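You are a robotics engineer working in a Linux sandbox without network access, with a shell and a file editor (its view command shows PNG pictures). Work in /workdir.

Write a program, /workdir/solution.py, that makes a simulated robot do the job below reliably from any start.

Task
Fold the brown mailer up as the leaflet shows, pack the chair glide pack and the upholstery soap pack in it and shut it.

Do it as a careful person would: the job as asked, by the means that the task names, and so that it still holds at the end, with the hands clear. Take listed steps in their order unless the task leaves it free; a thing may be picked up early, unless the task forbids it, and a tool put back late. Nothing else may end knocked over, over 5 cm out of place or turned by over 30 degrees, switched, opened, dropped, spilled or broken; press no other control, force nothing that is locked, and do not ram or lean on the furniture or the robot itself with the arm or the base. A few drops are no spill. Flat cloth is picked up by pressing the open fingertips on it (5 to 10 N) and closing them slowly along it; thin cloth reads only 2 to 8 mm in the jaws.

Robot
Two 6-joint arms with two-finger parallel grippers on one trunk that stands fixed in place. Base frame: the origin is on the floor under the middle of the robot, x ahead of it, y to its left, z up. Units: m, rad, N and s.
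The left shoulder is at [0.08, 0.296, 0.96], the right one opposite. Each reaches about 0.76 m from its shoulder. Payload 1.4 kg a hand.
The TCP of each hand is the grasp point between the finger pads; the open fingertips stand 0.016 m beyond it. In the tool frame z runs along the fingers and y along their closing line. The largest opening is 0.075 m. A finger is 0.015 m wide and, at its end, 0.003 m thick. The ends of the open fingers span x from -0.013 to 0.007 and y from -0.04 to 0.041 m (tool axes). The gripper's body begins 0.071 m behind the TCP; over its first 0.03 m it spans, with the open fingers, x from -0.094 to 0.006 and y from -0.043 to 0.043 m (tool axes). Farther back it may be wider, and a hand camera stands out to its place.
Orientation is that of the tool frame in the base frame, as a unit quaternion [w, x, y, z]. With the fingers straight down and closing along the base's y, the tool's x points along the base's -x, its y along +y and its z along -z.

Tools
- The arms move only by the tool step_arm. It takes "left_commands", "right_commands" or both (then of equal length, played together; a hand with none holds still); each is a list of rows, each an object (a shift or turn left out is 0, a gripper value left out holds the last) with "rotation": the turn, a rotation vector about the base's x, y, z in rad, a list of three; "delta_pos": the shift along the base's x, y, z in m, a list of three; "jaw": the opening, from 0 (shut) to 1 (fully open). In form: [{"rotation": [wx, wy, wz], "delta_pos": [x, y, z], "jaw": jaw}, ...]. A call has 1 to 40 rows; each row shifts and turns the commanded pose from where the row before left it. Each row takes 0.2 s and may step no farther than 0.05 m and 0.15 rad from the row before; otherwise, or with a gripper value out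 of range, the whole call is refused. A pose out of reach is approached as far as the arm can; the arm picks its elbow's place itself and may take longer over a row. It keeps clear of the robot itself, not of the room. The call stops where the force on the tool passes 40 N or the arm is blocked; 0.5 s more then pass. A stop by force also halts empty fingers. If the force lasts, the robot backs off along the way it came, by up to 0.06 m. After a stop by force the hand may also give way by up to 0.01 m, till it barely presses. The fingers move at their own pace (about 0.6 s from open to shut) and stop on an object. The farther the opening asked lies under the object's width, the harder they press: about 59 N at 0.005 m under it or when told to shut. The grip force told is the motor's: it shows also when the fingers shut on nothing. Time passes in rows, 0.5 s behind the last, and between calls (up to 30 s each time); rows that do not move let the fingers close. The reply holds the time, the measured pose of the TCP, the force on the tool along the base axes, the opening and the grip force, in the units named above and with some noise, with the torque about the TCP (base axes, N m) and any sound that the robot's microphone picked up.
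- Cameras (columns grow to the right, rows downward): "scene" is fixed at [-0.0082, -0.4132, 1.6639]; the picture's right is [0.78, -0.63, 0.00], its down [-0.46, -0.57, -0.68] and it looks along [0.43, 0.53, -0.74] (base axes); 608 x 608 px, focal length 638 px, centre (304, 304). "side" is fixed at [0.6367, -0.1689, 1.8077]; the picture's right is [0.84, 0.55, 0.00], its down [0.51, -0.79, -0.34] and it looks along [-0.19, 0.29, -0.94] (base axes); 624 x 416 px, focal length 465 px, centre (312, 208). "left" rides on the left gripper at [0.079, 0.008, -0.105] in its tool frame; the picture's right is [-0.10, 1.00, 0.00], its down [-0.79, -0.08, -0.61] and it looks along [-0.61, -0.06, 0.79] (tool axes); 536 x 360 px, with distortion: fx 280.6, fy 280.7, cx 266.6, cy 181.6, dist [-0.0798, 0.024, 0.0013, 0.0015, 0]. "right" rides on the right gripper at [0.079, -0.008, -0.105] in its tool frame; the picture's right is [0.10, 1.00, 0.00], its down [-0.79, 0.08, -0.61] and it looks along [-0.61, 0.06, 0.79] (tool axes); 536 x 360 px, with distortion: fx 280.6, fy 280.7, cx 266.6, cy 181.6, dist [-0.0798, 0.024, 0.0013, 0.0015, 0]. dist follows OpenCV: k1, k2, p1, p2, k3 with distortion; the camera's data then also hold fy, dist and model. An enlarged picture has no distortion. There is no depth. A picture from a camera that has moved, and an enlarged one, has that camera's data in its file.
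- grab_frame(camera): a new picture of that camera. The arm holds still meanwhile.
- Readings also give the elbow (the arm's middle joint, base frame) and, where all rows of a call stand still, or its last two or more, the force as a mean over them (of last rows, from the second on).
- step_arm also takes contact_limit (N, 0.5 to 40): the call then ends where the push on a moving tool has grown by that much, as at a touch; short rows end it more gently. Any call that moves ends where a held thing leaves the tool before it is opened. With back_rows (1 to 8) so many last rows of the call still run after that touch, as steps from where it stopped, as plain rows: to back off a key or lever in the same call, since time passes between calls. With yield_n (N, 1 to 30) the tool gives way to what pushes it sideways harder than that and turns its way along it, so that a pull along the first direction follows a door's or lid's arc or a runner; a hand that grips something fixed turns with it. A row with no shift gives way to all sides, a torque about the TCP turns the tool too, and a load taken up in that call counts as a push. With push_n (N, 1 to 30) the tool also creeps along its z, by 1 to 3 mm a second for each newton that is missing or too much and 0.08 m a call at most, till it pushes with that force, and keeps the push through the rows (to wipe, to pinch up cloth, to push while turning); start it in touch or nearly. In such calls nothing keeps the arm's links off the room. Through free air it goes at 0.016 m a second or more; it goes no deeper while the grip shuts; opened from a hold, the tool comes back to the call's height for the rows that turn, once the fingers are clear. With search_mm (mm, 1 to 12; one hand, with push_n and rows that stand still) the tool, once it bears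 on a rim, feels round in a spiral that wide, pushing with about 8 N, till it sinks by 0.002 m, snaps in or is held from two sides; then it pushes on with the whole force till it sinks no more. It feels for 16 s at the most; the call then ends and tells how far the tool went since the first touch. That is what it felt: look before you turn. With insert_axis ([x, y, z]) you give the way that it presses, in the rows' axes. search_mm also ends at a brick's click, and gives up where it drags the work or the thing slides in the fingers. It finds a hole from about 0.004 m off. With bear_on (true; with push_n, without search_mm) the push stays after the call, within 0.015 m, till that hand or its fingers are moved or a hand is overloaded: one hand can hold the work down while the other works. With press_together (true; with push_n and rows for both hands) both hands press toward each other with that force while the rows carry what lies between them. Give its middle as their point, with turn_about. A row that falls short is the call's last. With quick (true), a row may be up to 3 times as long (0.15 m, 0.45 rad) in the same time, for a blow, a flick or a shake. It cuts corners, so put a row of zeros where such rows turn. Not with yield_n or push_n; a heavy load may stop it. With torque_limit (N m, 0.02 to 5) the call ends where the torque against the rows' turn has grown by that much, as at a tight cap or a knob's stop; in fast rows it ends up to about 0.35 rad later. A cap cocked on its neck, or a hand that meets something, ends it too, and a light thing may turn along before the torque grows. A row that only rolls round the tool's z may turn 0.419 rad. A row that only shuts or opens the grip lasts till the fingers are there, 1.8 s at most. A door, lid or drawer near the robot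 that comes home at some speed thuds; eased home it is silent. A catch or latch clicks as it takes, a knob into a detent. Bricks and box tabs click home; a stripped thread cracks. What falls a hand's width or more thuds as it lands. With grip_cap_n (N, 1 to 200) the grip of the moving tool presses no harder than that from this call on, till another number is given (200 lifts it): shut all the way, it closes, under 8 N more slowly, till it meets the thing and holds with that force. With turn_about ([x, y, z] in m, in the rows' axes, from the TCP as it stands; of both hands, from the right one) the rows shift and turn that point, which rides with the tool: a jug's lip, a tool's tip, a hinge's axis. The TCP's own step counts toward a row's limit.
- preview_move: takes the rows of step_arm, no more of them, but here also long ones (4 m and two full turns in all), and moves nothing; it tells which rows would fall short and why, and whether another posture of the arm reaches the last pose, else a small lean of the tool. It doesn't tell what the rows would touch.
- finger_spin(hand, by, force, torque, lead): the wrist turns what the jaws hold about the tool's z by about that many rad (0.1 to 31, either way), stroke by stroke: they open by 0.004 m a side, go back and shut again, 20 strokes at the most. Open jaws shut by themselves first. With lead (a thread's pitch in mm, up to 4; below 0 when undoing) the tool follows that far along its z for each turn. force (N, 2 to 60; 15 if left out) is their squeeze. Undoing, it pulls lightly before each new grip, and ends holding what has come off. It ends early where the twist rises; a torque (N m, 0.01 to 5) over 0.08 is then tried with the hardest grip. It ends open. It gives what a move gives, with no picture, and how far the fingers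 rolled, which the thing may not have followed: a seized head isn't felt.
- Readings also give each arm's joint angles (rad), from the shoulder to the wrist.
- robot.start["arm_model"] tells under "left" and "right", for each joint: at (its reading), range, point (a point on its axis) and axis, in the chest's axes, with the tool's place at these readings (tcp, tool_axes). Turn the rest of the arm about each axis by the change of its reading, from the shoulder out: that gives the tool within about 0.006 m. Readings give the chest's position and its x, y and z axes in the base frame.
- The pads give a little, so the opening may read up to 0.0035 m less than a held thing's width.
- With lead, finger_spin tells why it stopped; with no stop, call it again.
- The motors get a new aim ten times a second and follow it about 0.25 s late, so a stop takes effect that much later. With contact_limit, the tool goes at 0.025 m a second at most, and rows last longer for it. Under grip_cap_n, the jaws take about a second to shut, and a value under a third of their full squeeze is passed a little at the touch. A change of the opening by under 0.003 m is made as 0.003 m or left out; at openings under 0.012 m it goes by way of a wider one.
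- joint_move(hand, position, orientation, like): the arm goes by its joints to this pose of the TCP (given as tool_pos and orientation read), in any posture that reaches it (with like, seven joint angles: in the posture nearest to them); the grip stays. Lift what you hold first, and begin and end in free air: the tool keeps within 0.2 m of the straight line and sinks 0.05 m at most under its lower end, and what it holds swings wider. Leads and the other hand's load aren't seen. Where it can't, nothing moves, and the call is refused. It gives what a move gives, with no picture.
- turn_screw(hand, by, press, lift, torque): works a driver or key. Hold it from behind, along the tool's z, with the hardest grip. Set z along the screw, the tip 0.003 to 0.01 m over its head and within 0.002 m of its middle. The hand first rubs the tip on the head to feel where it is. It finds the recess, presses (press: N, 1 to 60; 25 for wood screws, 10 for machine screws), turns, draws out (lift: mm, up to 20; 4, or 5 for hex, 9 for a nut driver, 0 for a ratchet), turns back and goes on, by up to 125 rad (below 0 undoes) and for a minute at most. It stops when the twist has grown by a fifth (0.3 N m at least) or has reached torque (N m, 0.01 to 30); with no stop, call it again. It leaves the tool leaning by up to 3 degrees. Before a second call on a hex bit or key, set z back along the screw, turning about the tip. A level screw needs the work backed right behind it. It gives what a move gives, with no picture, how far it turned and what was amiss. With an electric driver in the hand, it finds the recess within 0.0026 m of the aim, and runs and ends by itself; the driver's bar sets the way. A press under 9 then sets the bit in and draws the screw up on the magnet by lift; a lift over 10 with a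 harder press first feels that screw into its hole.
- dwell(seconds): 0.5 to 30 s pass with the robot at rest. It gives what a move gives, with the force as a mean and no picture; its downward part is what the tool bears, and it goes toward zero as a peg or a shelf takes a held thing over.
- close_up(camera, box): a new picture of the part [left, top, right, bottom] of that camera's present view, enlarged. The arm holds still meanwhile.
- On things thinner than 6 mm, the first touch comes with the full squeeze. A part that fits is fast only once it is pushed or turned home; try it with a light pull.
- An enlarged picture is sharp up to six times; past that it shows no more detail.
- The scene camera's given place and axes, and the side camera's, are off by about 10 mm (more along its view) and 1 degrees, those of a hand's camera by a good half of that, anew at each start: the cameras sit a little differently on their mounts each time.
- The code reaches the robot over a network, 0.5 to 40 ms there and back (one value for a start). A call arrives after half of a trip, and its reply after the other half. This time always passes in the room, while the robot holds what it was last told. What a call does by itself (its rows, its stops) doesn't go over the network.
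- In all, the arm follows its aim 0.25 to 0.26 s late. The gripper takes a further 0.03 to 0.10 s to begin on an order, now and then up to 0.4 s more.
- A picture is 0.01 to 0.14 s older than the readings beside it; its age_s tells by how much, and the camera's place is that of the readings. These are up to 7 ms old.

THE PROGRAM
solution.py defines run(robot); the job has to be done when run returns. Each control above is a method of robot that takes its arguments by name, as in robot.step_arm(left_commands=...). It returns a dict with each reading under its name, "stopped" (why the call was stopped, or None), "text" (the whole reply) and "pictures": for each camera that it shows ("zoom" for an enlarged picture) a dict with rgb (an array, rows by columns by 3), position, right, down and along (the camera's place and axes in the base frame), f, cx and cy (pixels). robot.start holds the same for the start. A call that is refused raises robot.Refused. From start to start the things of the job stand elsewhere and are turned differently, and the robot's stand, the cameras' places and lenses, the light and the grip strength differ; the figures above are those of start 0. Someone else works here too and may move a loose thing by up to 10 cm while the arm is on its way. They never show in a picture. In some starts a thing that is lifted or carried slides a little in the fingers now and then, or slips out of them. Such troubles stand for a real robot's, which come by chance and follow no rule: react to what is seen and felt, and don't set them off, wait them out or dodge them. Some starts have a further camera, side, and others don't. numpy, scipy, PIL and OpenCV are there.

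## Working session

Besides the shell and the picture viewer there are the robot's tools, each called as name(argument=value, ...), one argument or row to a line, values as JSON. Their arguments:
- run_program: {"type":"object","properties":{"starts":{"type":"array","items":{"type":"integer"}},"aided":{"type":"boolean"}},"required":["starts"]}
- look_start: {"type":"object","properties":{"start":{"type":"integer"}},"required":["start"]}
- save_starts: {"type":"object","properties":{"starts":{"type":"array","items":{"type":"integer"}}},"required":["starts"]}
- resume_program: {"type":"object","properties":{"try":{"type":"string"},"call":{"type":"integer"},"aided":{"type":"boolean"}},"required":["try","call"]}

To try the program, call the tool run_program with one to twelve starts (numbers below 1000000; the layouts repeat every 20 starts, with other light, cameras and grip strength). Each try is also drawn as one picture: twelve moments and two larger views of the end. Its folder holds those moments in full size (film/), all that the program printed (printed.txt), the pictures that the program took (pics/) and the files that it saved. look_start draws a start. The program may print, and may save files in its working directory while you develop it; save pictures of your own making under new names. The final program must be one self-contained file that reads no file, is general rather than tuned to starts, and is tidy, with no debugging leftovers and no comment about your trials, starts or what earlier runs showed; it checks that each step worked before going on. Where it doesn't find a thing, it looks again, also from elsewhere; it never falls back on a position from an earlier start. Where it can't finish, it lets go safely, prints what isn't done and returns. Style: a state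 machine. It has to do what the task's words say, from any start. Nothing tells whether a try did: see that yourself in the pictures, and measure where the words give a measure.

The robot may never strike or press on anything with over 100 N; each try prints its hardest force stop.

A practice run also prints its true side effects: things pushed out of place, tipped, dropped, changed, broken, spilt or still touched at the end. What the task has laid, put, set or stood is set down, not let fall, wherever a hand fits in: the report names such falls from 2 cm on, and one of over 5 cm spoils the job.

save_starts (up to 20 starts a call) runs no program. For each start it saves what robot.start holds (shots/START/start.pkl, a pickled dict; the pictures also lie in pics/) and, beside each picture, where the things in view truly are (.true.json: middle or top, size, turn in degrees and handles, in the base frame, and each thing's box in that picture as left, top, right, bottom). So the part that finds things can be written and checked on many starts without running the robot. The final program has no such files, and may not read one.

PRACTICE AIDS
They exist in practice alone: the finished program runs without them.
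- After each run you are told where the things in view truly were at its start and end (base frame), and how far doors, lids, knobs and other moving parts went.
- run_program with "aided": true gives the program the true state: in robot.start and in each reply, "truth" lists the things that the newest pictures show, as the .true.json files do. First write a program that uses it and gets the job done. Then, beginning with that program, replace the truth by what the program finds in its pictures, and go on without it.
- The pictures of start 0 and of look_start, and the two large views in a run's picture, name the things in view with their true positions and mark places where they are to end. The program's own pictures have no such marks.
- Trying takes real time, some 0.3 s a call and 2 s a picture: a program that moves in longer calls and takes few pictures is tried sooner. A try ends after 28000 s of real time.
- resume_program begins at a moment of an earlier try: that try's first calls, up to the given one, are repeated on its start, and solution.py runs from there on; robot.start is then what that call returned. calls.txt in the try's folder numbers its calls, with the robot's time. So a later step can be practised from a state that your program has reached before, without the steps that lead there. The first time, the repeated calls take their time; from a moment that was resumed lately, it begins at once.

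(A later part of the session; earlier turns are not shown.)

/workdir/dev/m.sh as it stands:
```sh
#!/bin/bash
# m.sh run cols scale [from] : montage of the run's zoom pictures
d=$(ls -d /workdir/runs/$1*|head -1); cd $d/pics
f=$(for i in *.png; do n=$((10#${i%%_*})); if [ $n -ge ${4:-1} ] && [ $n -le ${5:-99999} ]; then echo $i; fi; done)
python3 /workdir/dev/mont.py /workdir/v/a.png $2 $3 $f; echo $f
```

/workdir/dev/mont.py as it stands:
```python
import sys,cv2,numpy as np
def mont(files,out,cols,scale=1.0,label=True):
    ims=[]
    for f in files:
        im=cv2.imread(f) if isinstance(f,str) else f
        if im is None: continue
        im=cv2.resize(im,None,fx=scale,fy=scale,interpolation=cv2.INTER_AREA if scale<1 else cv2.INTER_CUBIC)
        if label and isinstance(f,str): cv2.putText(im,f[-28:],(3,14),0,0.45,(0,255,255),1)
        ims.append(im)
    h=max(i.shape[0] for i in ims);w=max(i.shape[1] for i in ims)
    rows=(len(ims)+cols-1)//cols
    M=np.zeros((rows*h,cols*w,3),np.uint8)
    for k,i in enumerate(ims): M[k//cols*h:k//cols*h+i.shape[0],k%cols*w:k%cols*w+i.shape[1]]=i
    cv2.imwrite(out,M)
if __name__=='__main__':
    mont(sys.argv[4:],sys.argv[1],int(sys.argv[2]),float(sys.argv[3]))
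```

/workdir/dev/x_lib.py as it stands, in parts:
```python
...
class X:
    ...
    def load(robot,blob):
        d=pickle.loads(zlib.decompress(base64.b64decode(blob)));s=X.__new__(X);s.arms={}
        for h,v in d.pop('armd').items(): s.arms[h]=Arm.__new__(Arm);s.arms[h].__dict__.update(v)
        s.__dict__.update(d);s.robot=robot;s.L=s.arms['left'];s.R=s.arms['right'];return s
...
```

```bash
cd /workdir/dev; cat c1_kin.py c2_arm.py c3_box.py c0_cam.py; cat x_geo.py
```

```text
import cv2
import numpy as np
from scipy.ndimage import map_coordinates
from scipy.spatial.transform import Rotation

# ---------------------------------------------------------------- geometry

HALF_PI = np.pi / 2
EX, EY, EZ = np.eye(3)
DOWN = np.diag([-1.0, 1.0, -1.0])
rad = np.radians


def vec(*values):
    return np.array(values, float)


def unit(v):
    return np.asarray(v, float) / np.linalg.norm(v)


def turn(rotvec):
    return cv2.Rodrigues(np.asarray(rotvec, float))[0]


def turn_of(matrix):
    return Rotation.from_matrix(matrix).as_rotvec()


def rot_x(a):
    c, s = np.cos(a), np.sin(a)
    return np.array([[1, 0, 0], [0, c, -s], [0, s, c]])


def rot_y(a):
    c, s = np.cos(a), np.sin(a)
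    return np.array([[c, 0, s], [0, 1, 0], [-s, 0, c]])


def rot_z(a):
    c, s = np.cos(a), np.sin(a)
    return np.array([[c, -s, 0], [s, c, 0], [0, 0, 1]])


def from_quaternion(q):
    return Rotation.from_quat([q[1], q[2], q[3], q[0]]).as_matrix()


def wrap(angle):
    return (angle + np.pi) % (2 * np.pi) - np.pi


# -------------------------------------------------------------- kinematics

SIDE = {"left": 1, "right": -1}
Q_LOW = vec(-2.583, -1.536, 0.035, -1.536, 0.035, -2.059)
Q_HIGH = vec(3.019, 2.059, 3.054, 1.536, 3.107, 2.059)
Q_MIDDLE = vec(0, 0.8, HALF_PI, 0.6, HALF_PI, 0)
WRIST_TO_TCP = vec(0.044, 0, 0.1663)
UPPER_ARM, FOREARM, WRIST_DROP = 0.264, vec(0.245, 0, 0.06), 0.074


def arm_root(hand):
    return vec(0.06, 0.3 * SIDE[hand], 0.96)


def chain(hand, q):
    """A point on each joint's axis, the axes, and the pose of the tool."""
    s = SIDE[hand]
    r1 = rot_z(-s * q[0])
    p1 = arm_root(hand)
    p2 = p1 + 0.02 * r1[:, 0]
    p3 = p2 + UPPER_ARM * (r1 @ rot_y(q[1]))[:, 2]
    p4 = p3 + r1 @ rot_y(q[1] + q[2] - HALF_PI) @ FOREARM
    r4 = r1 @ rot_y(q[1] + q[2] + q[3] - np.pi)
    wrist = p4 - WRIST_DROP * r4[:, 2]
    r5 = r4 @ rot_x(s * (q[4] - HALF_PI))
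    tool = r5 @ rot_z(s * q[5]) @ DOWN
    points = np.array([p1, p2, p3, p4, wrist, wrist])
    axes = np.array([-s * EZ, r1[:, 1], r1[:, 1], r1[:, 1], s * r4[:, 0], s * r5[:, 2]])
    return points, axes, wrist + tool @ WRIST_TO_TCP, tool


def inverse(hand, p, tool):
    """The joint angles for a pose of the tool, or None if it is too far."""
    s = SIDE[hand]
    w = p - tool @ WRIST_TO_TCP - arm_root(hand)
    azimuth = np.arctan2(w[1], w[0])
    m = rot_z(-azimuth) @ tool @ DOWN
    pitch = np.arctan2(m[0, 2], m[2, 2])
    r = np.hypot(w[0], w[1]) - 0.02 + WRIST_DROP * np.sin(pitch)
    z = w[2] + WRIST_DROP * np.cos(pitch)
    lower = np.linalg.norm(FOREARM)
    bend = (r * r + z * z - UPPER_ARM ** 2 - lower ** 2) / (2 * UPPER_ARM * lower)
    if abs(bend) > 1:
        return None
    bend = np.arccos(bend)
    q2 = np.arctan2(r, z) - np.arctan2(lower * np.sin(bend), UPPER_ARM + lower * np.cos(bend))
    q3 = bend + np.arctan2(FOREARM[2], FOREARM[0])
    q5 = HALF_PI + s * np.arcsin(np.clip(-m[1, 2], -1, 1))
    return vec(-s * azimuth, q2, q3, pitch - q2 - q3 + np.pi, q5, s * np.arctan2(m[1, 0], m[1, 1]))


def joint_margin(q):
    """How far the joints are from their ends and from a stretched elbow."""
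    if q is None:
        return -1.0
    return min((q - Q_LOW).min(), (Q_HIGH - q).min(), (q[2] - 0.4) / 2)


def gravity_torques(hand, q):
    points, axes, _, tool = chain(hand, q)
    centres = np.vstack([(points[1:4] + points[2:5]) / 2, points[4], points[4] + 0.07 * tool[:, 2]])
    weights = 9.81 * vec(1.47, 0.98, 0.47, 0.4, 0.7)
    torques = np.zeros(6)
    for j in range(1, 6):
        lever = weights[j - 1:] @ (centres[j - 1:] - points[j])
        torques[j] = lever[0] * axes[j, 1] - lever[1] * axes[j, 0]
    return torques


# ------------------------------------------------------------------- arms

ROW_TIME = 0.2
STIFFNESS = vec(80, 80, 80, 10, 10, 10)
TIP = vec(-0.002, 0, 0.016)

# What sets the true hand apart from its reading, and how large each part may be.
ERROR_SPREAD = np.concatenate([
    [0.012] * 3, [0.015] * 3,                    # shift and turn of the arm's foot
    [0.012, 0.015, 0.015, 0.04, 0.04, 0.015],    # joint offsets
    [0, 0.001, 0.002, 0.01, 0.01, 0],            # sag per N m
    [0.001] * 6,                                 # backlash
    [0.006] * 6,                                 # scale of the joint readings
    [0.005] * 3, [0.01] * 3]) + 1e-6             # shift and turn of the hand camera
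ERROR_MEAN = np.zeros(36)
ERROR_MEAN[18:24] = -0.0015

# How far each joint stays behind its aim: friction, friction per N m, droop per N m, and offset.
LAG_MEAN = np.array([[5.8, 1.5, 0, 0.5], [7, 1.55, 0.5, -7], [9, 1.1, -1, 1],
                     [10, 7, -4, 2.5], [10.7, 15, -7.5, 1.8], [10.6, 10, 0, 0]]) / 1000
LAG_SPREAD = np.array([[1, 0, 0, 1], [1.5, 0.2, 0.4, 3], [1.5, 0.2, 0.5, 3],
                       [1.5, 3, 2, 2], [1.5, 3, 2, 1], [1, 0, 0, 2]]) / 1000
LAG_SCATTER = vec(2.5, 3.6, 5, 4.5, 2.5, 3.2) / 1000


class Unfinished(Exception):
    """A step that cannot be done or did not work."""


class Arm:
    """One arm: its calibration, its friction and the pose that it was last told."""

    def __init__(self, hand, reply):
        self.hand = hand
        self.errors = ERROR_MEAN.copy()
        self.lag = LAG_MEAN.copy()
        self.lag_doubt = np.array([np.diag(row ** 2) for row in LAG_SPREAD])
        self.read(reply)
        self.q = self.measured.copy()
        self.way = np.zeros(6)
        self.trim = np.zeros(6)
        self.force = np.zeros(3)
        self.jaw = min(1.0, self.width / 0.075)
        self.told = vec(*reply[hand + "_tool_pos"]), from_quaternion(reply[hand + "_orientation"])
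        picture = reply["pictures"][hand]
        axes, place = camera_pose(picture)
        self.mount = self.told[1].T @ axes, self.told[1].T @ (place - self.told[0])

    def read(self, reply):
        self.measured = vec(*reply[self.hand + "_joint angles"])[[0, 1, 3, 4, 5, 6]]
        self.width = reply[self.hand + "_gripper_width"]

    def pose_at(self, q, way=0.0, errors=None, gravity=None):
        """The true pose of the tool at these joint readings."""
        e = self.errors if errors is None else errors
        gravity = gravity_torques(self.hand, q) if gravity is None else gravity
        true_q = q + e[6:12] + e[12:18] * gravity + e[18:24] * way + e[24:30] * (q - Q_MIDDLE)
        p, tool = chain(self.hand, true_q)[2:]
        root, lean = arm_root(self.hand), turn(e[3:6])
        return root + e[:3] + lean @ (p - root), lean @ tool

    def camera_at(self, q, way=0.0, errors=None, gravity=None):
        e = self.errors if errors is None else errors
        p, tool = self.pose_at(q, way, e, gravity)
        return tool @ turn(e[33:36]) @ self.mount[0], p + tool @ (self.mount[1] + e[30:33])

    def tip(self, planned=False):
        """Where the middle between the fingertips is, and the tool's axes."""
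        p, tool = self.pose_at(self.q) if planned else self.pose_at(self.measured, self.way)
        return p + tool @ TIP, tool

    def joints_for(self, tip, tool):
        """The joint readings that put the fingertips there, or None."""
        p = tip - tool @ TIP
        aim_p, aim_tool = p, tool
        q = inverse(self.hand, p, tool)
        if q is None:
            aim_p = p + 0.03 * unit(arm_root(self.hand) - p)
        for _ in range(4):
            q = inverse(self.hand, aim_p, aim_tool)
            if q is None:
                return None
            got_p, got_tool = self.pose_at(q)
            aim_p, aim_tool = aim_p + p - got_p, tool @ got_tool.T @ aim_tool
        return q

    def lag_terms(self, torque=0.0):
        gravity = gravity_torques(self.hand, self.q)
        return np.column_stack([self.way, self.way * np.abs(torque - gravity), gravity, np.ones(6)])

    def learn_lag(self, before):
        """Learn from a motion through free air that began at these joint angles."""
        for j, terms in enumerate(self.lag_terms()):
            if abs(self.way[j]) == 1 and abs(self.q[j] - before[j]) > 0.015:
                miss = self.aim[j] - self.measured[j] - terms @ self.lag[j]
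                spread = self.lag_doubt[j] @ terms
                variance = terms @ spread + LAG_SCATTER[j] ** 2
                if miss * miss < 12 * variance:
                    self.lag[j] += spread * miss / variance
                    self.lag_doubt[j] -= np.outer(spread, spread) / variance

    def row_to(self, q, jaw, force):
        """The rows that take the joints on to q and push with that force."""
        self.way = np.clip(self.way + (q - self.q) / 0.0015, -1, 1)
        self.q, self.jaw, self.force = q, jaw, force
        points, axes, p, tool = chain(self.hand, q)
        torque = np.cross(axes, p + tool @ TIP - points) @ force
        aim = q + (self.lag_terms(torque) * self.lag).sum(1) + self.trim + torque / STIFFNESS
        aim = np.clip(aim, Q_LOW + 0.012, Q_HIGH - 0.012)
        self.aim = aim
        p, tool = chain(self.hand, aim)[2:]
        step = np.r_[p - self.told[0], turn_of(tool @ self.told[1].T)]
        self.told = p, tool
        return step


class Path:
    """A motion of one arm, laid out as joint angles for every row."""

    def __init__(self, arm):
        self.arm = arm
        self.rows = []
        self.q, self.jaw, self.force = arm.q, arm.jaw, arm.force
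        self.tip, self.tool = arm.tip(planned=True)

    def add(self, q, force=None):
        self.q = q
        self.force = self.force if force is None else force
        self.rows.append((q, self.jaw, self.force))

    def line(self, tip=None, tool=None, speed=0.06, force=None, rows=None):
        tip = self.tip if tip is None else tip
        tool = self.tool if tool is None else tool
        start_force = self.force
        force = start_force if force is None else np.asarray(force, float)
        rotation = turn_of(tool @ self.tool.T)
        length = max(np.linalg.norm(tip - self.tip), 0.15 * np.linalg.norm(rotation))
        count = rows or max(1, int(np.ceil(length / (speed * ROW_TIME))))
        for f in np.arange(1, count + 1) / count:
            q = self.arm.joints_for(self.tip + f * (tip - self.tip), turn(f * rotation) @ self.tool)
            if joint_margin(q) < -0.02:
                raise Unfinished(f"a place is out of the {self.arm.hand} hand's reach: {tip} {q}")
            self.add(q, start_force + f * (force - start_force))
        self.tip, self.tool = tip, tool
        return self

    def swing(self, tip, tool, speed=0.6):
        """Go to a pose by the joints."""
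        q = self.arm.joints_for(tip, tool)
        if joint_margin(q) < -0.02:
            raise Unfinished(f"a place is out of the {self.arm.hand} hand's reach: {tip} {q}")
        start = self.q
        count = int(np.abs((q - start) * [1.5, 1.5, 1.3, 1, 1, 0.7]).max() / (speed * ROW_TIME)) + 2
        for f in np.arange(1, count + 1) / count:
            self.add(start + (q - start) * (0.6 * f + 0.4 * f * f * (3 - 2 * f)))
        self.tip, self.tool = tip, tool
        return self

    def grip(self, jaw, rows=0):
        self.jaw = jaw
        return self.wait(rows)

    def wait(self, rows):
        for _ in range(rows):
            self.add(self.q)
        return self


def play(robot, arms, *paths, **options):
    """Run the paths of one or both arms together."""
    count = max(len(path.rows) for path in paths)
    commands = {path.arm.hand + "_commands": [] for path in paths}
    for path in paths:
        path.wait(count - len(path.rows))
    for k in range(count):
        steps = [path.arm.row_to(*path.rows[k]) for path in paths]
        parts = 1 + int(max(max(np.linalg.norm(s[:3]) / 0.049, np.linalg.norm(s[3:]) / 0.148) for s in steps))
        for path, step in zip(paths, steps):
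            row = {"delta_pos": (step[:3] / parts).tolist(), "rotation": (step[3:] / parts).tolist(),
                   "jaw": float(path.arm.jaw)}
            commands[path.arm.hand + "_commands"] += [row] * parts
    total = len(next(iter(commands.values())))
    for first in range(0, total, 40):
        reply = robot.step_arm(**{name: rows[first:first + 40] for name, rows in commands.items()}, **options)
        for arm in arms:
            arm.read(reply)
        if reply["stopped"]:
            raise Unfinished("a motion was stopped: " + reply["stopped"])
    return reply


# ----------------------------------------------------------------- mailer
# The blank is laid out in millimetres: u to the right, v toward the lid.

THICK = 3.0
EAR = [(90.3, 59.5), (137.7, 59.5), (141.9, 63.5), (141.9, 101.2), (116.9, 115.2), (90.3, 117)]
WING = [(82.5 + 53.2 * t, 122 + 46.6 * t * t) for t in np.linspace(0, 1, 7)] + [(135.7, 204), (82.5, 222.8)]
TUCK = [(77.2, 229.5)] + [(57.2 + 20 * np.cos(a), 266 + 20 * np.sin(a)) for a in np.linspace(0, HALF_PI, 5)]
FRONT = [(0, -108), (5.5, -109.5), (9.5, -113.5), (11, -119), (90.3, -119), (90.3, -56.5)]


def mirrored(half):
    return half + [(-u, v) for u, v in half[::-1] if u]


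def make_panels():
    """For each panel: its parent, a point on its crease, the way away from the crease, its outline."""
    panels = {
        "base": (None, (0, 0), (0, 1), mirrored([(93.3, -56.5), (93.3, 56.5)])),
        "front": ("base", (0, -56.5), (0, -1), mirrored(FRONT)),
        "back": ("base", (0, 56.5), (0, 1), mirrored([(90.3, 56.5), (90.3, 119.4)])),
        "lid": ("back", (0, 119.4), (0, 1), mirrored([(82.5, 119.4), (82.5, 229.5)])),
        "tuck": ("lid", (0, 229.5), (0, 1), mirrored(TUCK))}
    for side, s in (("right", 1), ("left", -1)):
        for name, parent, crease, outline in (
                ("front ear", "front", 90.3, [(u, -v) for u, v in EAR[::-1]]),
                ("back ear", "back", 90.3, EAR),
                ("wing", "lid", 82.5, WING),
                ("outer", "base", 93.3, [(93.3, -57.8), (156.3, -57.8), (156.3, 57.8), (93.3, 57.8)]),
                ("top", side + " outer", 156.3, [(156.3, -53.9), (163.2, -53.6), (163.2, 53.6), (156.3, 53.9)]),
                ("inner", side + " top", 163.2, [(163.2, -53.6), (223, -50.6), (223, 50.6), (163.2, 53.6)])):
            panels[f"{side} {name}"] = parent, (s * crease, 0), (s, 0), [(s * u, v) for u, v in outline[::s]]
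    return {name: (parent, vec(*point, THICK / 2), vec(*away, 0), np.array(outline))
            for name, (parent, point, away, outline) in panels.items()}


PANELS = make_panels()


def panel_frame(name, angles):
    """The turn and shift that take the flat blank's points to where this panel stands."""
    parent, point, away, _ = PANELS[name]
    if parent is None:
        return np.eye(3), np.zeros(3)
    axes, shift = panel_frame(parent, angles)
    fold = turn(np.cross(away, EZ) * rad(angles.get(name, 0.0)))
    return axes @ fold, shift + axes @ (point - fold @ point)


def on_panel(name, angles, u, v, z=THICK / 2):
    axes, shift = panel_frame(name, angles)
    return axes @ vec(u, v, z) + shift


# ---------------------------------------------------------------- cameras


def camera_pose(picture):
    u, _, v = np.linalg.svd(np.column_stack([picture["right"], picture["down"], picture["along"]]))
    return u @ v, np.array(picture["position"], float)


def project(picture, pose, points):
    d = (np.atleast_2d(points) - pose[1]) @ pose[0]
    depth = np.maximum(d[:, 2], 1e-3)
    x, y = d[:, 0] / depth, d[:, 1] / depth
    if "dist" in picture:
        k1, k2, p1, p2 = picture["dist"][:4]
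        r2 = np.minimum(x * x + y * y, 2.5)
        g = 1 + k1 * r2 + k2 * r2 * r2
        x, y = x * g + 2 * p1 * x * y + p2 * (r2 + 2 * x * x), y * g + p1 * (r2 + 2 * y * y) + 2 * p2 * x * y
    return np.column_stack([x * picture["f"] + picture["cx"], y * picture.get("fy", picture["f"]) + picture["cy"]])


# ---- clearance checks (dev only)
from scipy.spatial import ConvexHull,cKDTree
def _hull_pts(V,step):
    V=np.array(V,float);h=ConvexHull(V);P=[]
    for a,b,c in V[h.simplices]:
        n=int(max(np.linalg.norm(a-b),np.linalg.norm(a-c),np.linalg.norm(b-c))/step)+1
        P+=[a+(b-a)*i/n+(c-a)*j/n for i in range(n+1) for j in range(n+1-i)]
    P=np.array(P);_,k=np.unique((P/(step*.7)).round(),axis=0,return_index=True);return np.vstack([P[k],V])
def _box(x0,x1,y,z0,z1,step=.012): return _hull_pts([(a,b,c) for a in(x0,x1) for b in(-y,y) for c in(z0,z1)],step)
_G={}
def hand_pts(arm,q,jaw):
    if not _G:
        _G['f']=np.vstack([_hull_pts(F,.005) for F in FING])
        _G['b']=np.vstack([_box(-.094,.006,.043,-.071,-.1),_box(-.085,.0,.06,-.1,-.125),_box(-.078,-.01,.035,-.125,-.2),_box(.06,.1,.024,-.095,-.135),_box(0,.07,.015,-.12,-.14)])
    p,T=arm.pose_at(q);f=np.vstack([(_G['f']+[0,jaw*.0375,0])*[1,s,1] for s in(1,-1)])
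    pts=chain(arm.hand,q)[0];links=np.vstack([np.linspace(pts[i],pts[i+1],10) for i in(1,2,3)])
    return p+f@T.T,p+_G['b']@T.T,links,f[:,2]<0.016-.02
def panel_dist(x,P,ang,name):
    A,t=panel_frame(name,ang);Q=(((P-x.C)@x.M)*1e3-t)@A;poly=PANELS[name][3]
    a=poly;d=np.roll(poly,-1,0)-a;w=Q[:,None,:2]-a;s=np.clip((w*d).sum(2)/(d*d).sum(1),0,1);e=np.linalg.norm(w-s[...,None]*d,axis=2).min(1)
    cr=((a[:,1]>Q[:,None,1])!=((a+d)[:,1]>Q[:,None,1]))&(w[...,0]<d[:,0]*w[...,1]/(d[:,1]+1e-12));e[cr.sum(1)%2==1]=0
    return np.hypot(e,np.maximum(np.abs(Q[:,2]-1.5)-1.5,0)).min()
def clearance(x,st,ang=None):
    "st: {hand:(q,jaw)} -> dict of clearances in mm"
    H={h:hand_pts(x.arms[h],*st[h]) for h in st};o={}
    l,r=H['left'],H['right'];A=np.vstack(l[:2]);B=np.vstack(r[:2]);tb=cKDTree(B)
    o['hands']=1e3*min(tb.query(A)[0].min(),cKDTree(r[1]).query(l[1])[0].min()-.02,tb.query(l[2])[0].min()-.04,cKDTree(r[2]).query(A)[0].min()-.04,cKDTree(r[2]).query(l[2])[0].min()-.08)
    for h,(f,b,k,shaft) in H.items():
        o[h[0]+':table']=1e3*(b[:,2].min()-.74);P=np.vstack([f,b]);o[h[0]+':joint']=300*joint_margin(st[h][0])
        o[h[0]+':plate']=1e3*np.hypot(np.maximum(P[:,0]-.17,0),np.maximum(np.abs(P[:,2]-.87)-.02,0)).min()
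        for n in PANELS if ang else():
            o[h[0]+'b:'+n]=panel_dist(x,b,ang,n);o[h[0]+'f:'+n]=panel_dist(x,f[shaft],ang,n)+8
    return o
def check(x,paths,ang=None,lim=14):
    st={h:(a.q,a.jaw) for h,a in x.arms.items()};w={};n=max(len(p.rows) for p in paths)
    for k in list(range(0,n,3))+[n-1]:
        for p in paths:
            if p.rows: st[p.arm.hand]=p.rows[min(k,len(p.rows)-1)][:2]
        for key,v in clearance(x,st,ang).items(): w[key]=min(w.get(key,1e9),v)
    return ' '.join(f'{k}={v:.0f}' for k,v in w.items() if v<lim)
```

resume_program(
  try="033_start9",
  call=90,
  aided=true,
)

```text
start 9: the program ran to its end; ended at 303 s after 19 calls; force stops 0; side effects: lint stem was pushed out of place; mailer left inner is still touched; picture: runs/044_start9/film.png
truly, at the start (base frame, m): brown mailer middle [0.471, 0.198, 0.742], turned -90.0 degrees; chair glide pack middle [0.703, -0.254, 0.749], turned -159.0 degrees; brown mailer inside top [0.475, 0.198, 0.743], turned -90.0 degrees; upholstery soap pack middle [0.686, -0.116, 0.749], turned -6.0 degrees; green cloth middle [0.403, 0.527, 0.763], its own corners [[0.314, 0.554, 0.742], [0.399, 0.488, 0.741], [0.333, 0.481, 0.747], [0.495, 0.652, 0.745]], 22% lying open; brown mailer left front ear middle [0.385, 0.313, 0.742], turned to -0.0 degrees (shut 90.0, open 0.0); brown mailer left inner wall middle [0.472, 0.392, 0.741], turned to 0.0 degrees (shut 90.0, open 0.0); white tray middle [0.435, -0.235, 0.752], turned -90.0 degrees; brown mailer left wall top middle [0.471, 0.357, 0.742], turned to 0.0 degrees (shut 90.0, open 0.0); teal lint roller middle [0.55, 0.455, 0.832], turned -90.0 degrees; brown mailer left outer wall middle [0.471, 0.323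, 0.742], turned to -0.0 degrees (shut 90.0, open 0.0); sticky roll middle [0.55, 0.555, 0.79], turned -90.0 degrees; brown mailer front wall middle [0.383, 0.198, 0.742], turned to 0.0 degrees (shut 90.0, open 0.0); brown mailer left back ear middle [0.558, 0.312, 0.742], turned to 0.0 degrees (shut 90.0, open 0.0); clear cover middle [0.635, 0.525, 0.8], turned -90.0 degrees
truly, at the end (base frame, m): brown mailer middle [0.422, 0.096, 0.744], turned -92.0 degrees; chair glide pack middle [0.703, -0.254, 0.749], turned -159.0 degrees; brown mailer inside top [0.426, 0.096, 0.746], turned -92.0 degrees; upholstery soap pack middle [0.686, -0.116, 0.749], turned -6.0 degrees; brown mailer left inner wall middle [0.429, 0.281, 0.767], turned to 5.4 degrees (shut 90.0, open 0.0); brown mailer left wall top middle [0.427, 0.255, 0.744], turned to 39.6 degrees (shut 90.0, open 0.0); brown mailer left outer wall middle [0.426, 0.221, 0.744], turned to -4.7 degrees (shut 90.0, open 0.0); brown mailer left back ear middle [0.488, 0.209, 0.775], turned to -0.9 degrees (shut 90.0, open 0.0); brown mailer right lid wing middle [0.483, -0.013, 0.859], turned to 0.6 degrees (shut 90.0, open 0.0); brown mailer left front ear middle [0.339, 0.214, 0.749], turned to 1.3 degrees (shut 90.0, open 0.0); brown mailer right inner wall middle [0.416, -0.088, 0.767], turned to 4.6 degrees (shut 90.0, open 0.0); brown mailer left lid wing middle [0.49, 0.197, 0.863], turned to 0.0 degrees (shut 90.0, open 0.0); brown mailer right wall top middle [0.416, -0.063, 0.745], turned to 36.9 degrees (shut 90.0, open 0.0); brown mailer right back ear middle [0.48, -0.021, 0.771], turned to -1.4 degrees (shut 90.0, open 0.0); brown mailer right outer wall middle [0.418, -0.028, 0.742], turned to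 1.2 degrees (shut 90.0, open 0.0); brown mailer right front ear middle [0.331, -0.015, 0.744], turned to 1.0 degrees (shut 90.0, open 0.0)
truly, parts that move: brown mailer left front ear turns from 90 (shut) to 0 (open) degrees: -0 at the start, -0 to 9.2 on the way, 1.3 at the end; brown mailer left inner wall turns from 90 (shut) to 0 (open) degrees: 0 at the start, 0 to 12.3 on the way, 5.4 at the end; brown mailer left wall top turns from 90 (shut) to 0 (open) degrees: 0 at the start, 0 to 60.9 on the way, 39.6 at the end; brown mailer left outer wall turns from 90 (shut) to 0 (open) degrees: -0 at the start, -34.2 to 0.3 on the way, -4.7 at the end; brown mailer front wall turns from 90 (shut) to 0 (open) degrees: 0 at the start, 0 to 13.1 on the way, 1.1 at the end; brown mailer left back ear turns from 90 (shut) to 0 (open) degrees: 0 at the start, -5.8 to 0.1 on the way, -0.9 at the end; brown mailer left lid wing turns from 90 (shut) to 0 (open) degrees: 0 at the start, 0 to 0 on the way, 0 at the end; brown mailer right inner wall turns from 90 (shut) to 0 (open) degrees: 6.8 at the start, 4.6 to 6.8 on the way, 4.6 at the end
pinch l (-183,-2,26) d(1,-2,2) box[0. 2. 2.] y0 t0 lt=36 rt=45 li=5 ri=7
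moved l (-186,-3,26) d(-1,-3,2) box[-2. -1.  2.] y0 t0
tilt30 l (-179,-30,54) d(5,-10,5) box[  3. -24.  56.] y-1 t27 F=6 B=26 lfe=3 lo=-7 lt=46 li=8
tilt60 l (-176,-53,74) d(8,-4,13) box[ -4. -49.  95.] y5 t57 F=138 B=56 lfe=1 lo=-34 ro=-4 lt=61 rt=43 li=12
behind r (53,130,238) d(1,-2,-1) box[ -3. -64. 106.] y-3 t59 F=13 B=-0 lfe=5 lo=-26
down0.5 l (-182,-22,52) d(3,-2,2) r (55,126,236) d(3,8,0) F[12.7, 3.7, 1.5] box[-12. -48.  87.] y-13 t36 F=5 B=5 L=3 lfe=9 lo=-12
down1 l (-184,-2,26) d(0,-2,1) r (56,75,193) d(4,7,-2) box[-2. -8. 24.] y-3 t5 F=1 B=78 L=9 lfe=1 lo=-6 ro=-2 lt=44 li=8
over r (47,-113,92) d(-5,7,11) box[ -2. -10.   3.] y-3 t1 B=137 L=24 rfe=1 lbe=-3 lo=-4 ro=1 lt=40 li=5
off r (127,82,232) d(-1,2,0) box[-2. -8.  4.] y-2 t1 B=82 L=11 lbe=-1 rbe=-1
box[-1. -8.  4.] y-2 t1 F=2 B=81 lfe=1 rfe=1 rbe=-1 lo=-5 ro=1 lt=40 rt=37 li=5 ri=5
saved back
```

```bash
cd /workdir; ls runs/044_start9/pics; cat runs/044_start9/calls.txt | tail -22; dev/m.sh 044 3 0.8
```

```text
133_zoom.json
133_zoom.png
139_zoom.json
139_zoom.png
144_zoom.json
144_zoom.png
88 222.1 s step_arm
89 222.2 s close_up
90 223.2 s dwell
91 226.2 s step_arm
92 230.0 s step_arm
93 235.2 s step_arm
94 237.6 s step_arm
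95 240.2 s step_arm
96 242.8 s step_arm
97 246.0 s step_arm
98 248.6 s step_arm
99 248.6 s close_up
100 259.2 s dwell
101 261.8 s step_arm
102 264.4 s step_arm
103 268.3 s step_arm
104 268.3 s close_up
105 293.9 s dwell
106 299.3 s step_arm
107 302.1 s step_arm
108 302.1 s close_up
109 303.2 s dwell
133_zoom.png 139_zoom.png 144_zoom.png
```

View /workdir/runs/044_start9/film.png

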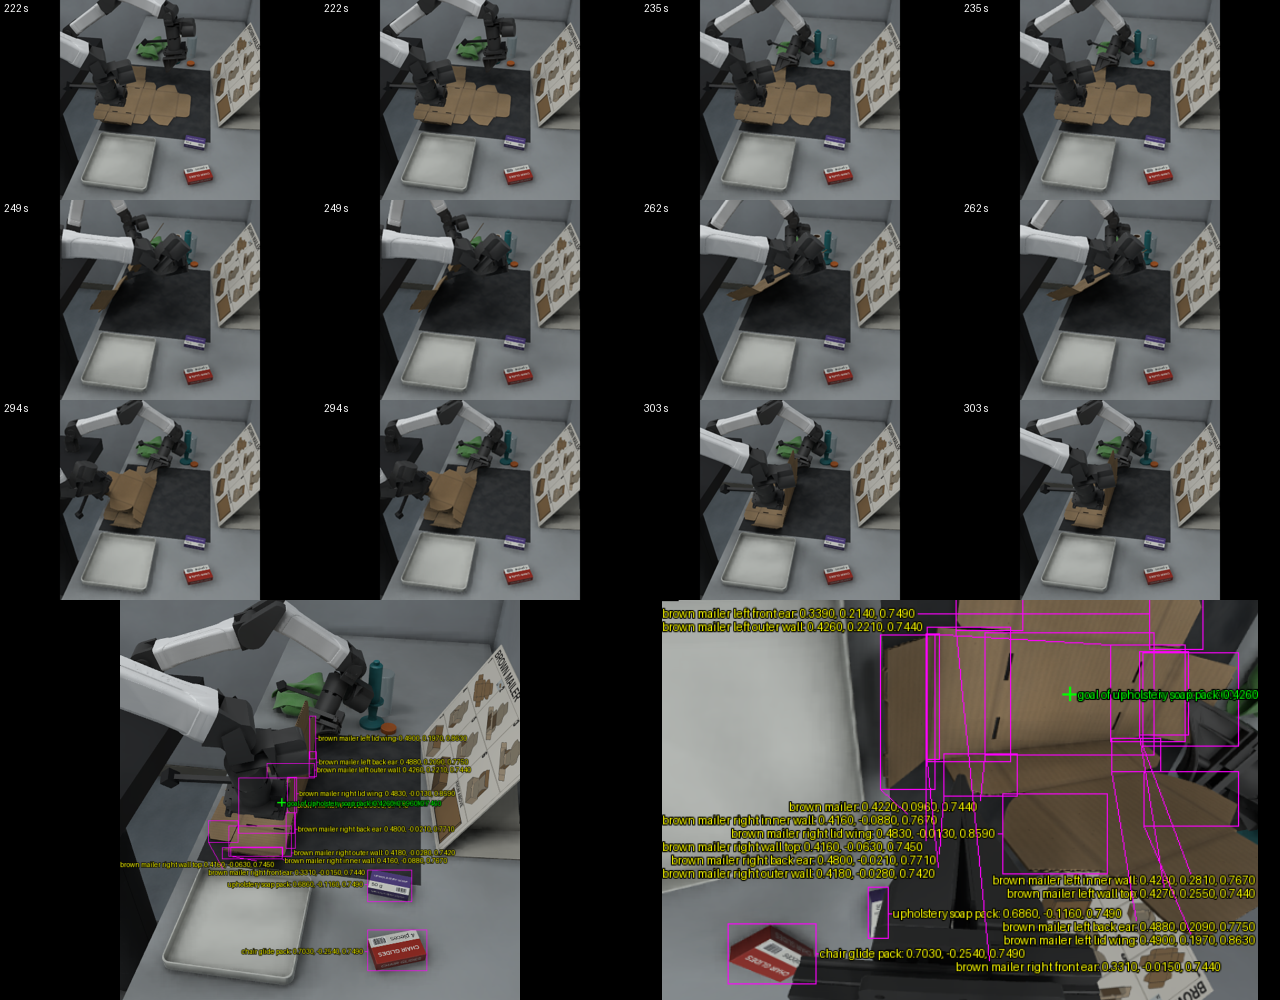

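View /workdir/v/a.png

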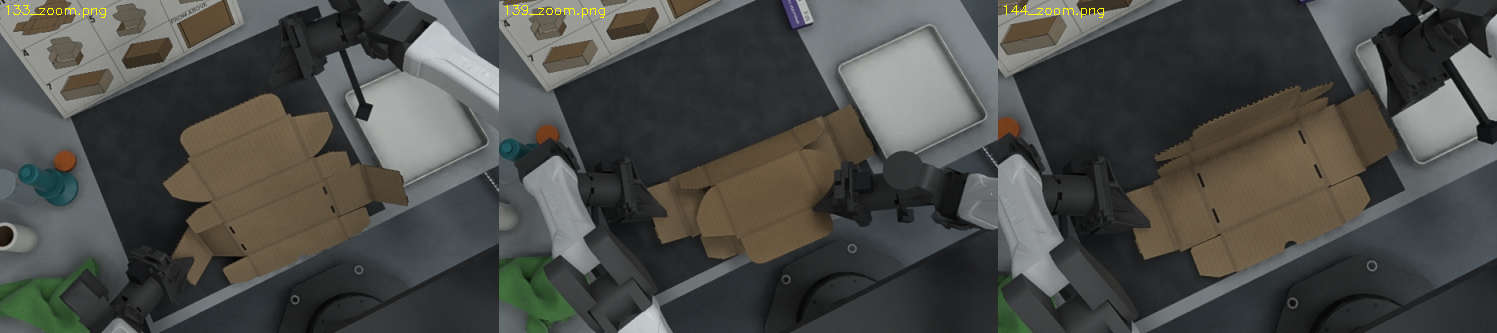

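```bash
cd /workdir; python3 -c "
import json
d=json.load(open('shots/9/pics/000_scene.true.json'))
for t in d['things']:
    if 'mailer' not in t['name']: print({k:v for k,v in t.items() if k!='box'})
"; ls runs/044_start9 runs/044_start9/film; grep -l "lint" runs/0[34]*/*.txt
```

```text
{'name': 'chair glide pack', 'centre': [0.703, -0.254, 0.749], 'size': [0.085, 0.05, 0.019], 'yaw': -159.0, 'tilt': 0, 'foot_top_z': [0.74, 0.759]}
{'name': 'upholstery soap pack', 'centre': [0.686, -0.116, 0.749], 'size': [0.075, 0.045, 0.018], 'yaw': -6.0, 'tilt': 0, 'foot_top_z': [0.74, 0.758]}
{'name': 'green cloth', 'centre': [0.403, 0.527, 0.763], 'corners': [[0.464, 0.447, 0.756], [0.495, 0.652, 0.745], [0.441, 0.654, 0.765], [0.333, 0.481, 0.747]], 'top_z': 0.801, 'own_corners': [[0.314, 0.554, 0.742], [0.399, 0.488, 0.741], [0.333, 0.481, 0.747], [0.495, 0.652, 0.745]], 'lies_open': 0.22}
{'name': 'white tray', 'centre': [0.435, -0.235, 0.752], 'size': [0.215, 0.215, 0.025], 'yaw': -90.0, 'tilt': 0, 'foot_top_z': [0.74, 0.765]}
{'name': 'teal lint roller', 'centre': [0.55, 0.455, 0.832], 'size': [0.068, 0.068, 0.184], 'yaw': -90.0, 'tilt': 0, 'foot_top_z': [0.74, 0.923]}
{'name': 'sticky roll', 'centre': [0.55, 0.555, 0.79], 'size': [0.048, 0.048, 0.1], 'yaw': -90.0, 'tilt': 0, 'foot_top_z': [0.74, 0.84]}
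{'name': 'clear cover', 'centre': [0.635, 0.525, 0.8], 'size': [0.055, 0.055, 0.12], 'yaw': -90.0, 'tilt': 0, 'foot_top_z': [0.74, 0.86]}
runs/044_start9:
back.state
calls.txt
film
film.png
pics
printed.txt
solution.py

runs/044_start9/film:
00_222s.png
01_222s.png
02_235s.png
03_235s.png
04_249s.png
05_249s.png
06_262s.png
07_262s.png
08_294s.png
09_294s.png
10_303s.png
11_303s.png
```

```bash
cd /workdir; for i in 14 15 16 17; do echo "== e$i"; cat dev/e$i.py; done; for r in runs/04[1-3]*; do echo $r; head -c 1500 $r/printed.txt; done; python3 - <<'E'
import json,glob,numpy as np
from collections import defaultdict
D=defaultdict(set)
for n in range(20):
    T={}
    for f in glob.glob(f'shots/{n}/pics/*.true.json'):
        for t in json.load(open(f))['things']: T[t['name']]=t
    if 'white tray' not in T: print(n,'no tray');continue
    o=np.array(T['white tray']['centre'][:2])-[.435,-.235]
    print(n,o.round(3),{k[:9]:tuple((np.array(t['centre'][:2])-o).round(2).tolist()) for k,t in T.items() if 'mailer ' not in k and 'tray' not in k})
E
```

```text
== e14
@guarded
def run(x,L,R):
    press(x,1,55,150,15,roll=30);pry(x,-1,(-135.7,186),(1,0),53,second=95,lean=4,tilts=(0,10));unpress(x,1);park(x,1)
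    look(x);print(x.state(1));x.pose();x.save('wing')
== e15
@guarded
def run(x,L,R):
    park(x,-1);press(x,1,55,150,15,roll=30);pry(x,-1,(-135.7,186),(1,0),53,second=95,lean=4,tilts=(0,10,20));unpress(x,1);park(x,1);x.save('wing')
    press(x,1,40,-20,10,roll=20,pitches=(5,))
    W=lambda th,d=28:wing_pose(x,-1,th,np.interp(th,[0,90,150],[47,45,35]),np.interp(th,[0,90,150],[15,25,46]),d)
    P,T=W(0);x.go(Path(L).swing(P-T[:,2]*.07,T).grip(.5,3),free=1)
    x.go(Path(L).line(P).grip(0,7),say='pinch',grip_cap_n=4)
    def sw(a,b):
        p=Path(L)
        for t in np.arange(a+5,b+1,5): p.line(*W(t),rows=1)
        x.go(p.wait(2),say=b,ang={'back':b,'left wing':0})
    sw(0,35);sw(35,70);x.shot('side',x.W(0,40,50),.25)
    unpress(x,1);grab_inner(x,1,52,10)
    pl,pr=Path(L),Path(R);C0,M0=x.C,x.M;rel=M0.T@(pr.tip-C0),M0.T@pr.tool
    for f in np.linspace(0,1,11)[1:]:
        x.C=C0+f*(vec(.42,.095,.74)-C0);x.M=turn(f*turn_of(rot_z(-HALF_PI)@M0.T))@M0
        pr.line(x.C+x.M@rel[0],x.M@rel[1],rows=1);pl.line(*W(70+40*f),rows=1)
    x.go(pl.wait(2),pr.wait(2),say=110);sw(110,150);x.shot('side',x.W(0,0,50),.25);print(x.state(1));x.save('b150')
    x.robot.dwell(seconds=25)
    p=Path(L)
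    for t in np.arange(145,94,-5): p.line(*W(t),rows=1)
    p.grip(.5,4);x.go(p.line(p.tip-p.tool[:,2]*.07).wait(2),say='off');park(x,-1);let_go(x,1);park(x,1);x.shot('side',x.W(0,40,50),.25);print(x.state(1));x.pose();x.save('back')
== e16
@guarded
def run(x,L,R):
    press(x,1,45,-35,15,roll=10,pitches=(12,),spin=90)
    take_wing(x,-1,0)
    for a,b in((0,60),(60,104)): x.go(swing_back(x,-1,a,b).wait(2),say=b,ang={'back':b})
    x.robot.dwell(seconds=20);drop_wing(x,-1,104,62);unpress(x,1);park(x,1);park(x,-1);look(x);print(x.state(1));x.pose()
    grab_inner(x,-1,38,-10);x.go(carry(x,Path(L),vec(.41,.095,.74),rot_z(-HALF_PI)).wait(2),say='moved');x.save('half');x.pose()
    take_wing(x,1,52)
    for a,b in((52,110),(110,160)): x.go(swing_back(x,1,a,b).wait(2),say=b)
    x.robot.dwell(seconds=25);drop_wing(x,1,160,95);park(x,1)
    x.go(carry(x,Path(L),vec(.45,.095,.74),rot_z(-HALF_PI)).wait(2),say='moved');let_go(x,-1);park(x,-1)
    x.shot('side',x.W(0,40,50),.25);print(x.state(1));x.pose();x.save('back')
    press(x,-1,-45,-5,20,roll=35,pitches=(15,))
    pry(x,1,(45,-119),(0,1),62.5,second=0,spin=90,tilts=(10,),tops=(40,70))
    fold_over(x,1,(50,-56.5),(0,1),50,30,151,90,18,20)
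    park(x,1);unpress(x,-1);park(x,-1);x.shot('side',x.W(0,40,50),.25);print(x.state(1));x.pose();x.save('front')
== e17
@guarded
def run(x,L,R):
    park(x,1);P=x.W(-100,-100,130);x.go(Path(L).swing(P,aim(x,0,0,-45)).wait(1),free=1)
    press(x,1,55,30,12,roll=25,pitches=(10,20))
    a=L;s=-1;n=EY;Ln=62.5;H=vec(-62,-56.5,0);J=.6
    for lean,N,D,dz in((7,3,7,0),(7,4.5,9,-4),(12,3,7,-3),(20,3,6,-3),(30,3,5,-3)):
        T=x.M@turn(EX*rad(lean))@x.M.T@aim(x,0,0,-90)
        P=lambda r,z:pad(x,H-n*r+EZ*z,T,n,J);F=lambda f,d=0,t=0:x.M@(n*f*np.cos(rad(t))-EZ*(d+f*np.sin(rad(t))))
        arc=lambda t,m=0:P(Ln*np.cos(rad(t)),Ln*np.sin(rad(t))-m)
        x.go(Path(a).grip(J).line(force=F(0)).swing(P(Ln+8,40),T).wait(2),free=1)
        x.go(Path(a).line(P(Ln+6,8)).line(P(Ln+3,0),force=F(0,2),rows=4).line(P(Ln,0),force=F(N,2),rows=5).wait(2),say=f'{lean},{N} in')
        x.go(Path(a).line(P(Ln,0),force=F(N,D),rows=4).wait(4),say='down')
        p=Path(a).line(force=F(N,3),rows=1)
        for t in(8,16,24): p.line(arc(t,-dz),force=F(N,0,t/2),rows=1)
        x.go(p,say='lift')
        x.go(Path(a).line(P(Ln+7,Ln*.45),force=F(0),rows=3),say='rest')
runs/041_start9
UNFINISHED a motion was stopped: stopped in row 13 (right hand): the arm was blocked (hand on something outside); the commanded pose is now the measured one 
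runs/042_start9
7,8 down l (-64,-109,2) d(-2,-7,-1) 
in l (-64,-94,4) d(-2,2,1) 
lift l (-49,-25,57) d(13,66,27) box[-1.  3.  1.] y-2 t0
rest l (-64,-95,33) d(-1,9,2) box[-1.  3.  1.] y-2 t0
7,2.5 down l (-67,-109,2) d(-5,-7,-1) box[-1.  3.  1.] y-2 t0
in l (-63,-92,4) d(-1,5,1) box[-1.  3.  1.] y-2 t0
lift l (-57,-68,35) d(5,23,6) box[-1.  3.  1.] y-2 t0 F=1
rest l (-63,-96,31) d(-1,8,-0) box[-1.  3.  1.] y-2 t0
3,2.5 down l (-62,-93,1) d(0,-6,-1) box[-1.  3.  1.] y-2 t0
in l (-58,-76,2) d(3,5,-0) box[-1.  3.  1.] y-2 t0
lift l (-54,-53,34) d(8,23,5) box[-1.  4.  1.] y-2 t0
rest l (-61,-85,29) d(1,4,-1) box[-1.  4.  1.] y-2 t0
3,4.5 down l (-62,-93,2) d(0,-7,-0) box[-1.  4.  1.] y-2 t0
in l (-60,-76,3) d(2,5,1) box[-1.  4.  1.] y-2 t0 F=0
lift l (-52,-40,40) d(10,36,12) box[-1.  4.  1.] y-2 t0
rest l (-60,-83,28) d(2,6,-2) box[-1.  4.  1.] y-2 t0
12,4.5 down l (-64,-109,4) d(-2,-7,-1) box[-1.  4.  1.] y-2 t0
in l (-61,-91,6) d(1,6,1) box[-1.  4.  1.] y-2 t0
lift l (-52,-54,44) d(10,37,13) box[-1.  4.  1.] y-2 t0
rest l (-61,-97,33) d(1,7,0) box[-1.  4.  1.] y-2 t0
0,4.5 down l (-61,-90,2) d(1,-4,2) box[-1.  4.  1.] y-2 t0
in l (-59,-75,2) d(3,6,2) box[-1.  4.  1.] y-2 t0
lift l (-54,-40,35) d(9,36,9) box[-1.  4.  1.] y-2 t0
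rest l (-61,-84,27) d(1,5,-1) box[-1.  4.  1.] y-2 t0
runs/043_start9
7,3 in l (-62,-97,3) d(-0,-0,1) 
down l (-62,-97,2) d(-0,-1,-1) 
lift l (-56,-64,37) d(7,27,9) 
rest l (-63,-98,32) d(-1,5,1) 
7,4.5 in l (-63,-96,3) d(-1,1,0) 
down l (-63,-96,2) d(-1,0,-0) 
lift l (-53,-56,37) d(9,35,13) 
rest l (-63,-101,30) d(-1,3,-1) 
12,3 in l (-62,-96,5) d(-0,1,1) 
down l (-62,-97,4) d(0,0,-0) 
lift l (-54,-67,38) d(8,25,10) 
rest l (-64,-105,33) d(-2,-1,0) 
20,3 in l (-62,-98,9) d(0,0,2) 
down l (-61,-99,7) d(1,-1,-0) 
lift l (-52,-67,44) d(10,25,13) F=1
rest l (-62,-105,36) d(0,0,0) 
30,3 in l (-64,-108,11) d(-3,-9,-0) F[-12.0, 0.4, 15.2] 
down l (-64,-109,10) d(-2,-9,-1) F[-10.5, -0.2, 16.3] 
lift l (-55,-74,48) d(7,20,14) 
rest l (-63,-106,40) d(-1,1,1) 
0 no tray
1 no tray
2 no tray
3 no tray
4 no tray
5 no tray
6 [-0.15  0.1 ] {'brown mai': (0.46, 0.16), 'chair gli': (0.67, -0.17), 'upholster': (0.65, -0.29)}
7 no tray
8 no tray
9 [0. 0.] {'brown mai': (0.47, 0.2), 'chair gli': (0.7, -0.25), 'upholster': (0.69, -0.12), 'green clo': (0.4, 0.53), 'teal lint': (0.55, 0.46), 'sticky ro': (0.55, 0.56), 'clear cov': (0.64, 0.52)}
10 no tray
11 no tray
12 no tray
13 no tray
14 no tray
15 no tray
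16 [-0.15  0.  ] {'brown mai': (0.45, 0.18), 'chair gli': (0.66, -0.28), 'upholster': (0.62, -0.14)}
17 no tray
18 no tray
19 no tray
```

```bash
cd /workdir/dev; cat build.py dry.py m.sh; python3 - <<'E'
import cv2,numpy as np
im=[cv2.putText(cv2.resize(cv2.imread(f'/workdir/shots/{n}/pics/000_scene.png'),(380,380),interpolation=cv2.INTER_AREA),str(n),(5,25),0,.8,(0,255,255),2) for n in range(20)]
cv2.imwrite('/workdir/v/a.png',np.vstack([np.hstack(im[i*5:i*5+5]) for i in range(4)]))
E
```

```text
import sys,base64,zlib,glob,os
d='/workdir/dev/'
s=''.join(open(d+f).read() for f in('c1_kin.py','c0_cam.py','c2_arm.py','c3_box.py','x_lib.py','x_geo.py','x_steps.py'))
if len(sys.argv)>2: s+='BLOB=%r\n'%base64.b64encode(zlib.compress(open(glob.glob('/workdir/runs/'+sys.argv[2])[0],'rb').read()))
open('/workdir/solution.py','w').write(s+open(d+sys.argv[1]).read())
compile(open('/workdir/solution.py').read(),'s','exec')
import sys,io,contextlib,traceback,os,pickle,numpy as np
os.chdir('/tmp');g={};exec(compile(open('/workdir/solution.py').read(),'solution.py','exec'),g)
class Mock:
    class Refused(Exception): pass
    def __init__(s): s.x=None;s.start=pickle.load(open('/workdir/shots/9/start.pkl','rb'));s.t=0
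    def reply(s):
        r={'stopped':None,'text':'','truth':[],'time_s':s.t,'pictures':{k:dict(s.start['pictures']['left']) for k in('zoom','left','right')}}
        for h,a in s.x.arms.items():
            q=a.q;r[h+'_joint angles']=[q[0],q[1],0,*q[2:]];r[h+'_gripper_width']=a.jaw*.075;r[h+'_wrist_force']=[0,0,0];r[h+'_ft_torque']=[0,0,0]
        return r
    def __getattr__(s,n):
        def f(**k):
            s.t+=.5+.2*len(k.get('left_commands',k.get('right_commands',[])))+k.get('seconds',0);return s.reply()
        return f
m=Mock();load=g['X'].load
def ld(robot,blob): m.x=load(robot,blob);return m.x
g['X'].load=staticmethod(ld);g['DRY']=True
out=io.StringIO()
try:
    with contextlib.redirect_stdout(out): g['run'](m)
    print('dry ok',round(m.t),'s')
except Exception:
    print(out.getvalue()[-120:]);print(''.join(l[:170] for l in traceback.format_exc().splitlines(True)[-12:] if '^^' not in l and '~~' not in l))
if len(sys.argv)>1: print(out.getvalue())
print(*g['WARN'],sep='\n')
#!/bin/bash
# m.sh run cols scale [from] : montage of the run's zoom pictures
d=$(ls -d /workdir/runs/$1*|head -1); cd $d/pics
f=$(for i in *.png; do n=$((10#${i%%_*})); if [ $n -ge ${4:-1} ] && [ $n -le ${5:-99999} ]; then echo $i; fi; done)
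python3 /workdir/dev/mont.py /workdir/v/a.png $2 $3 $f; echo $f
```

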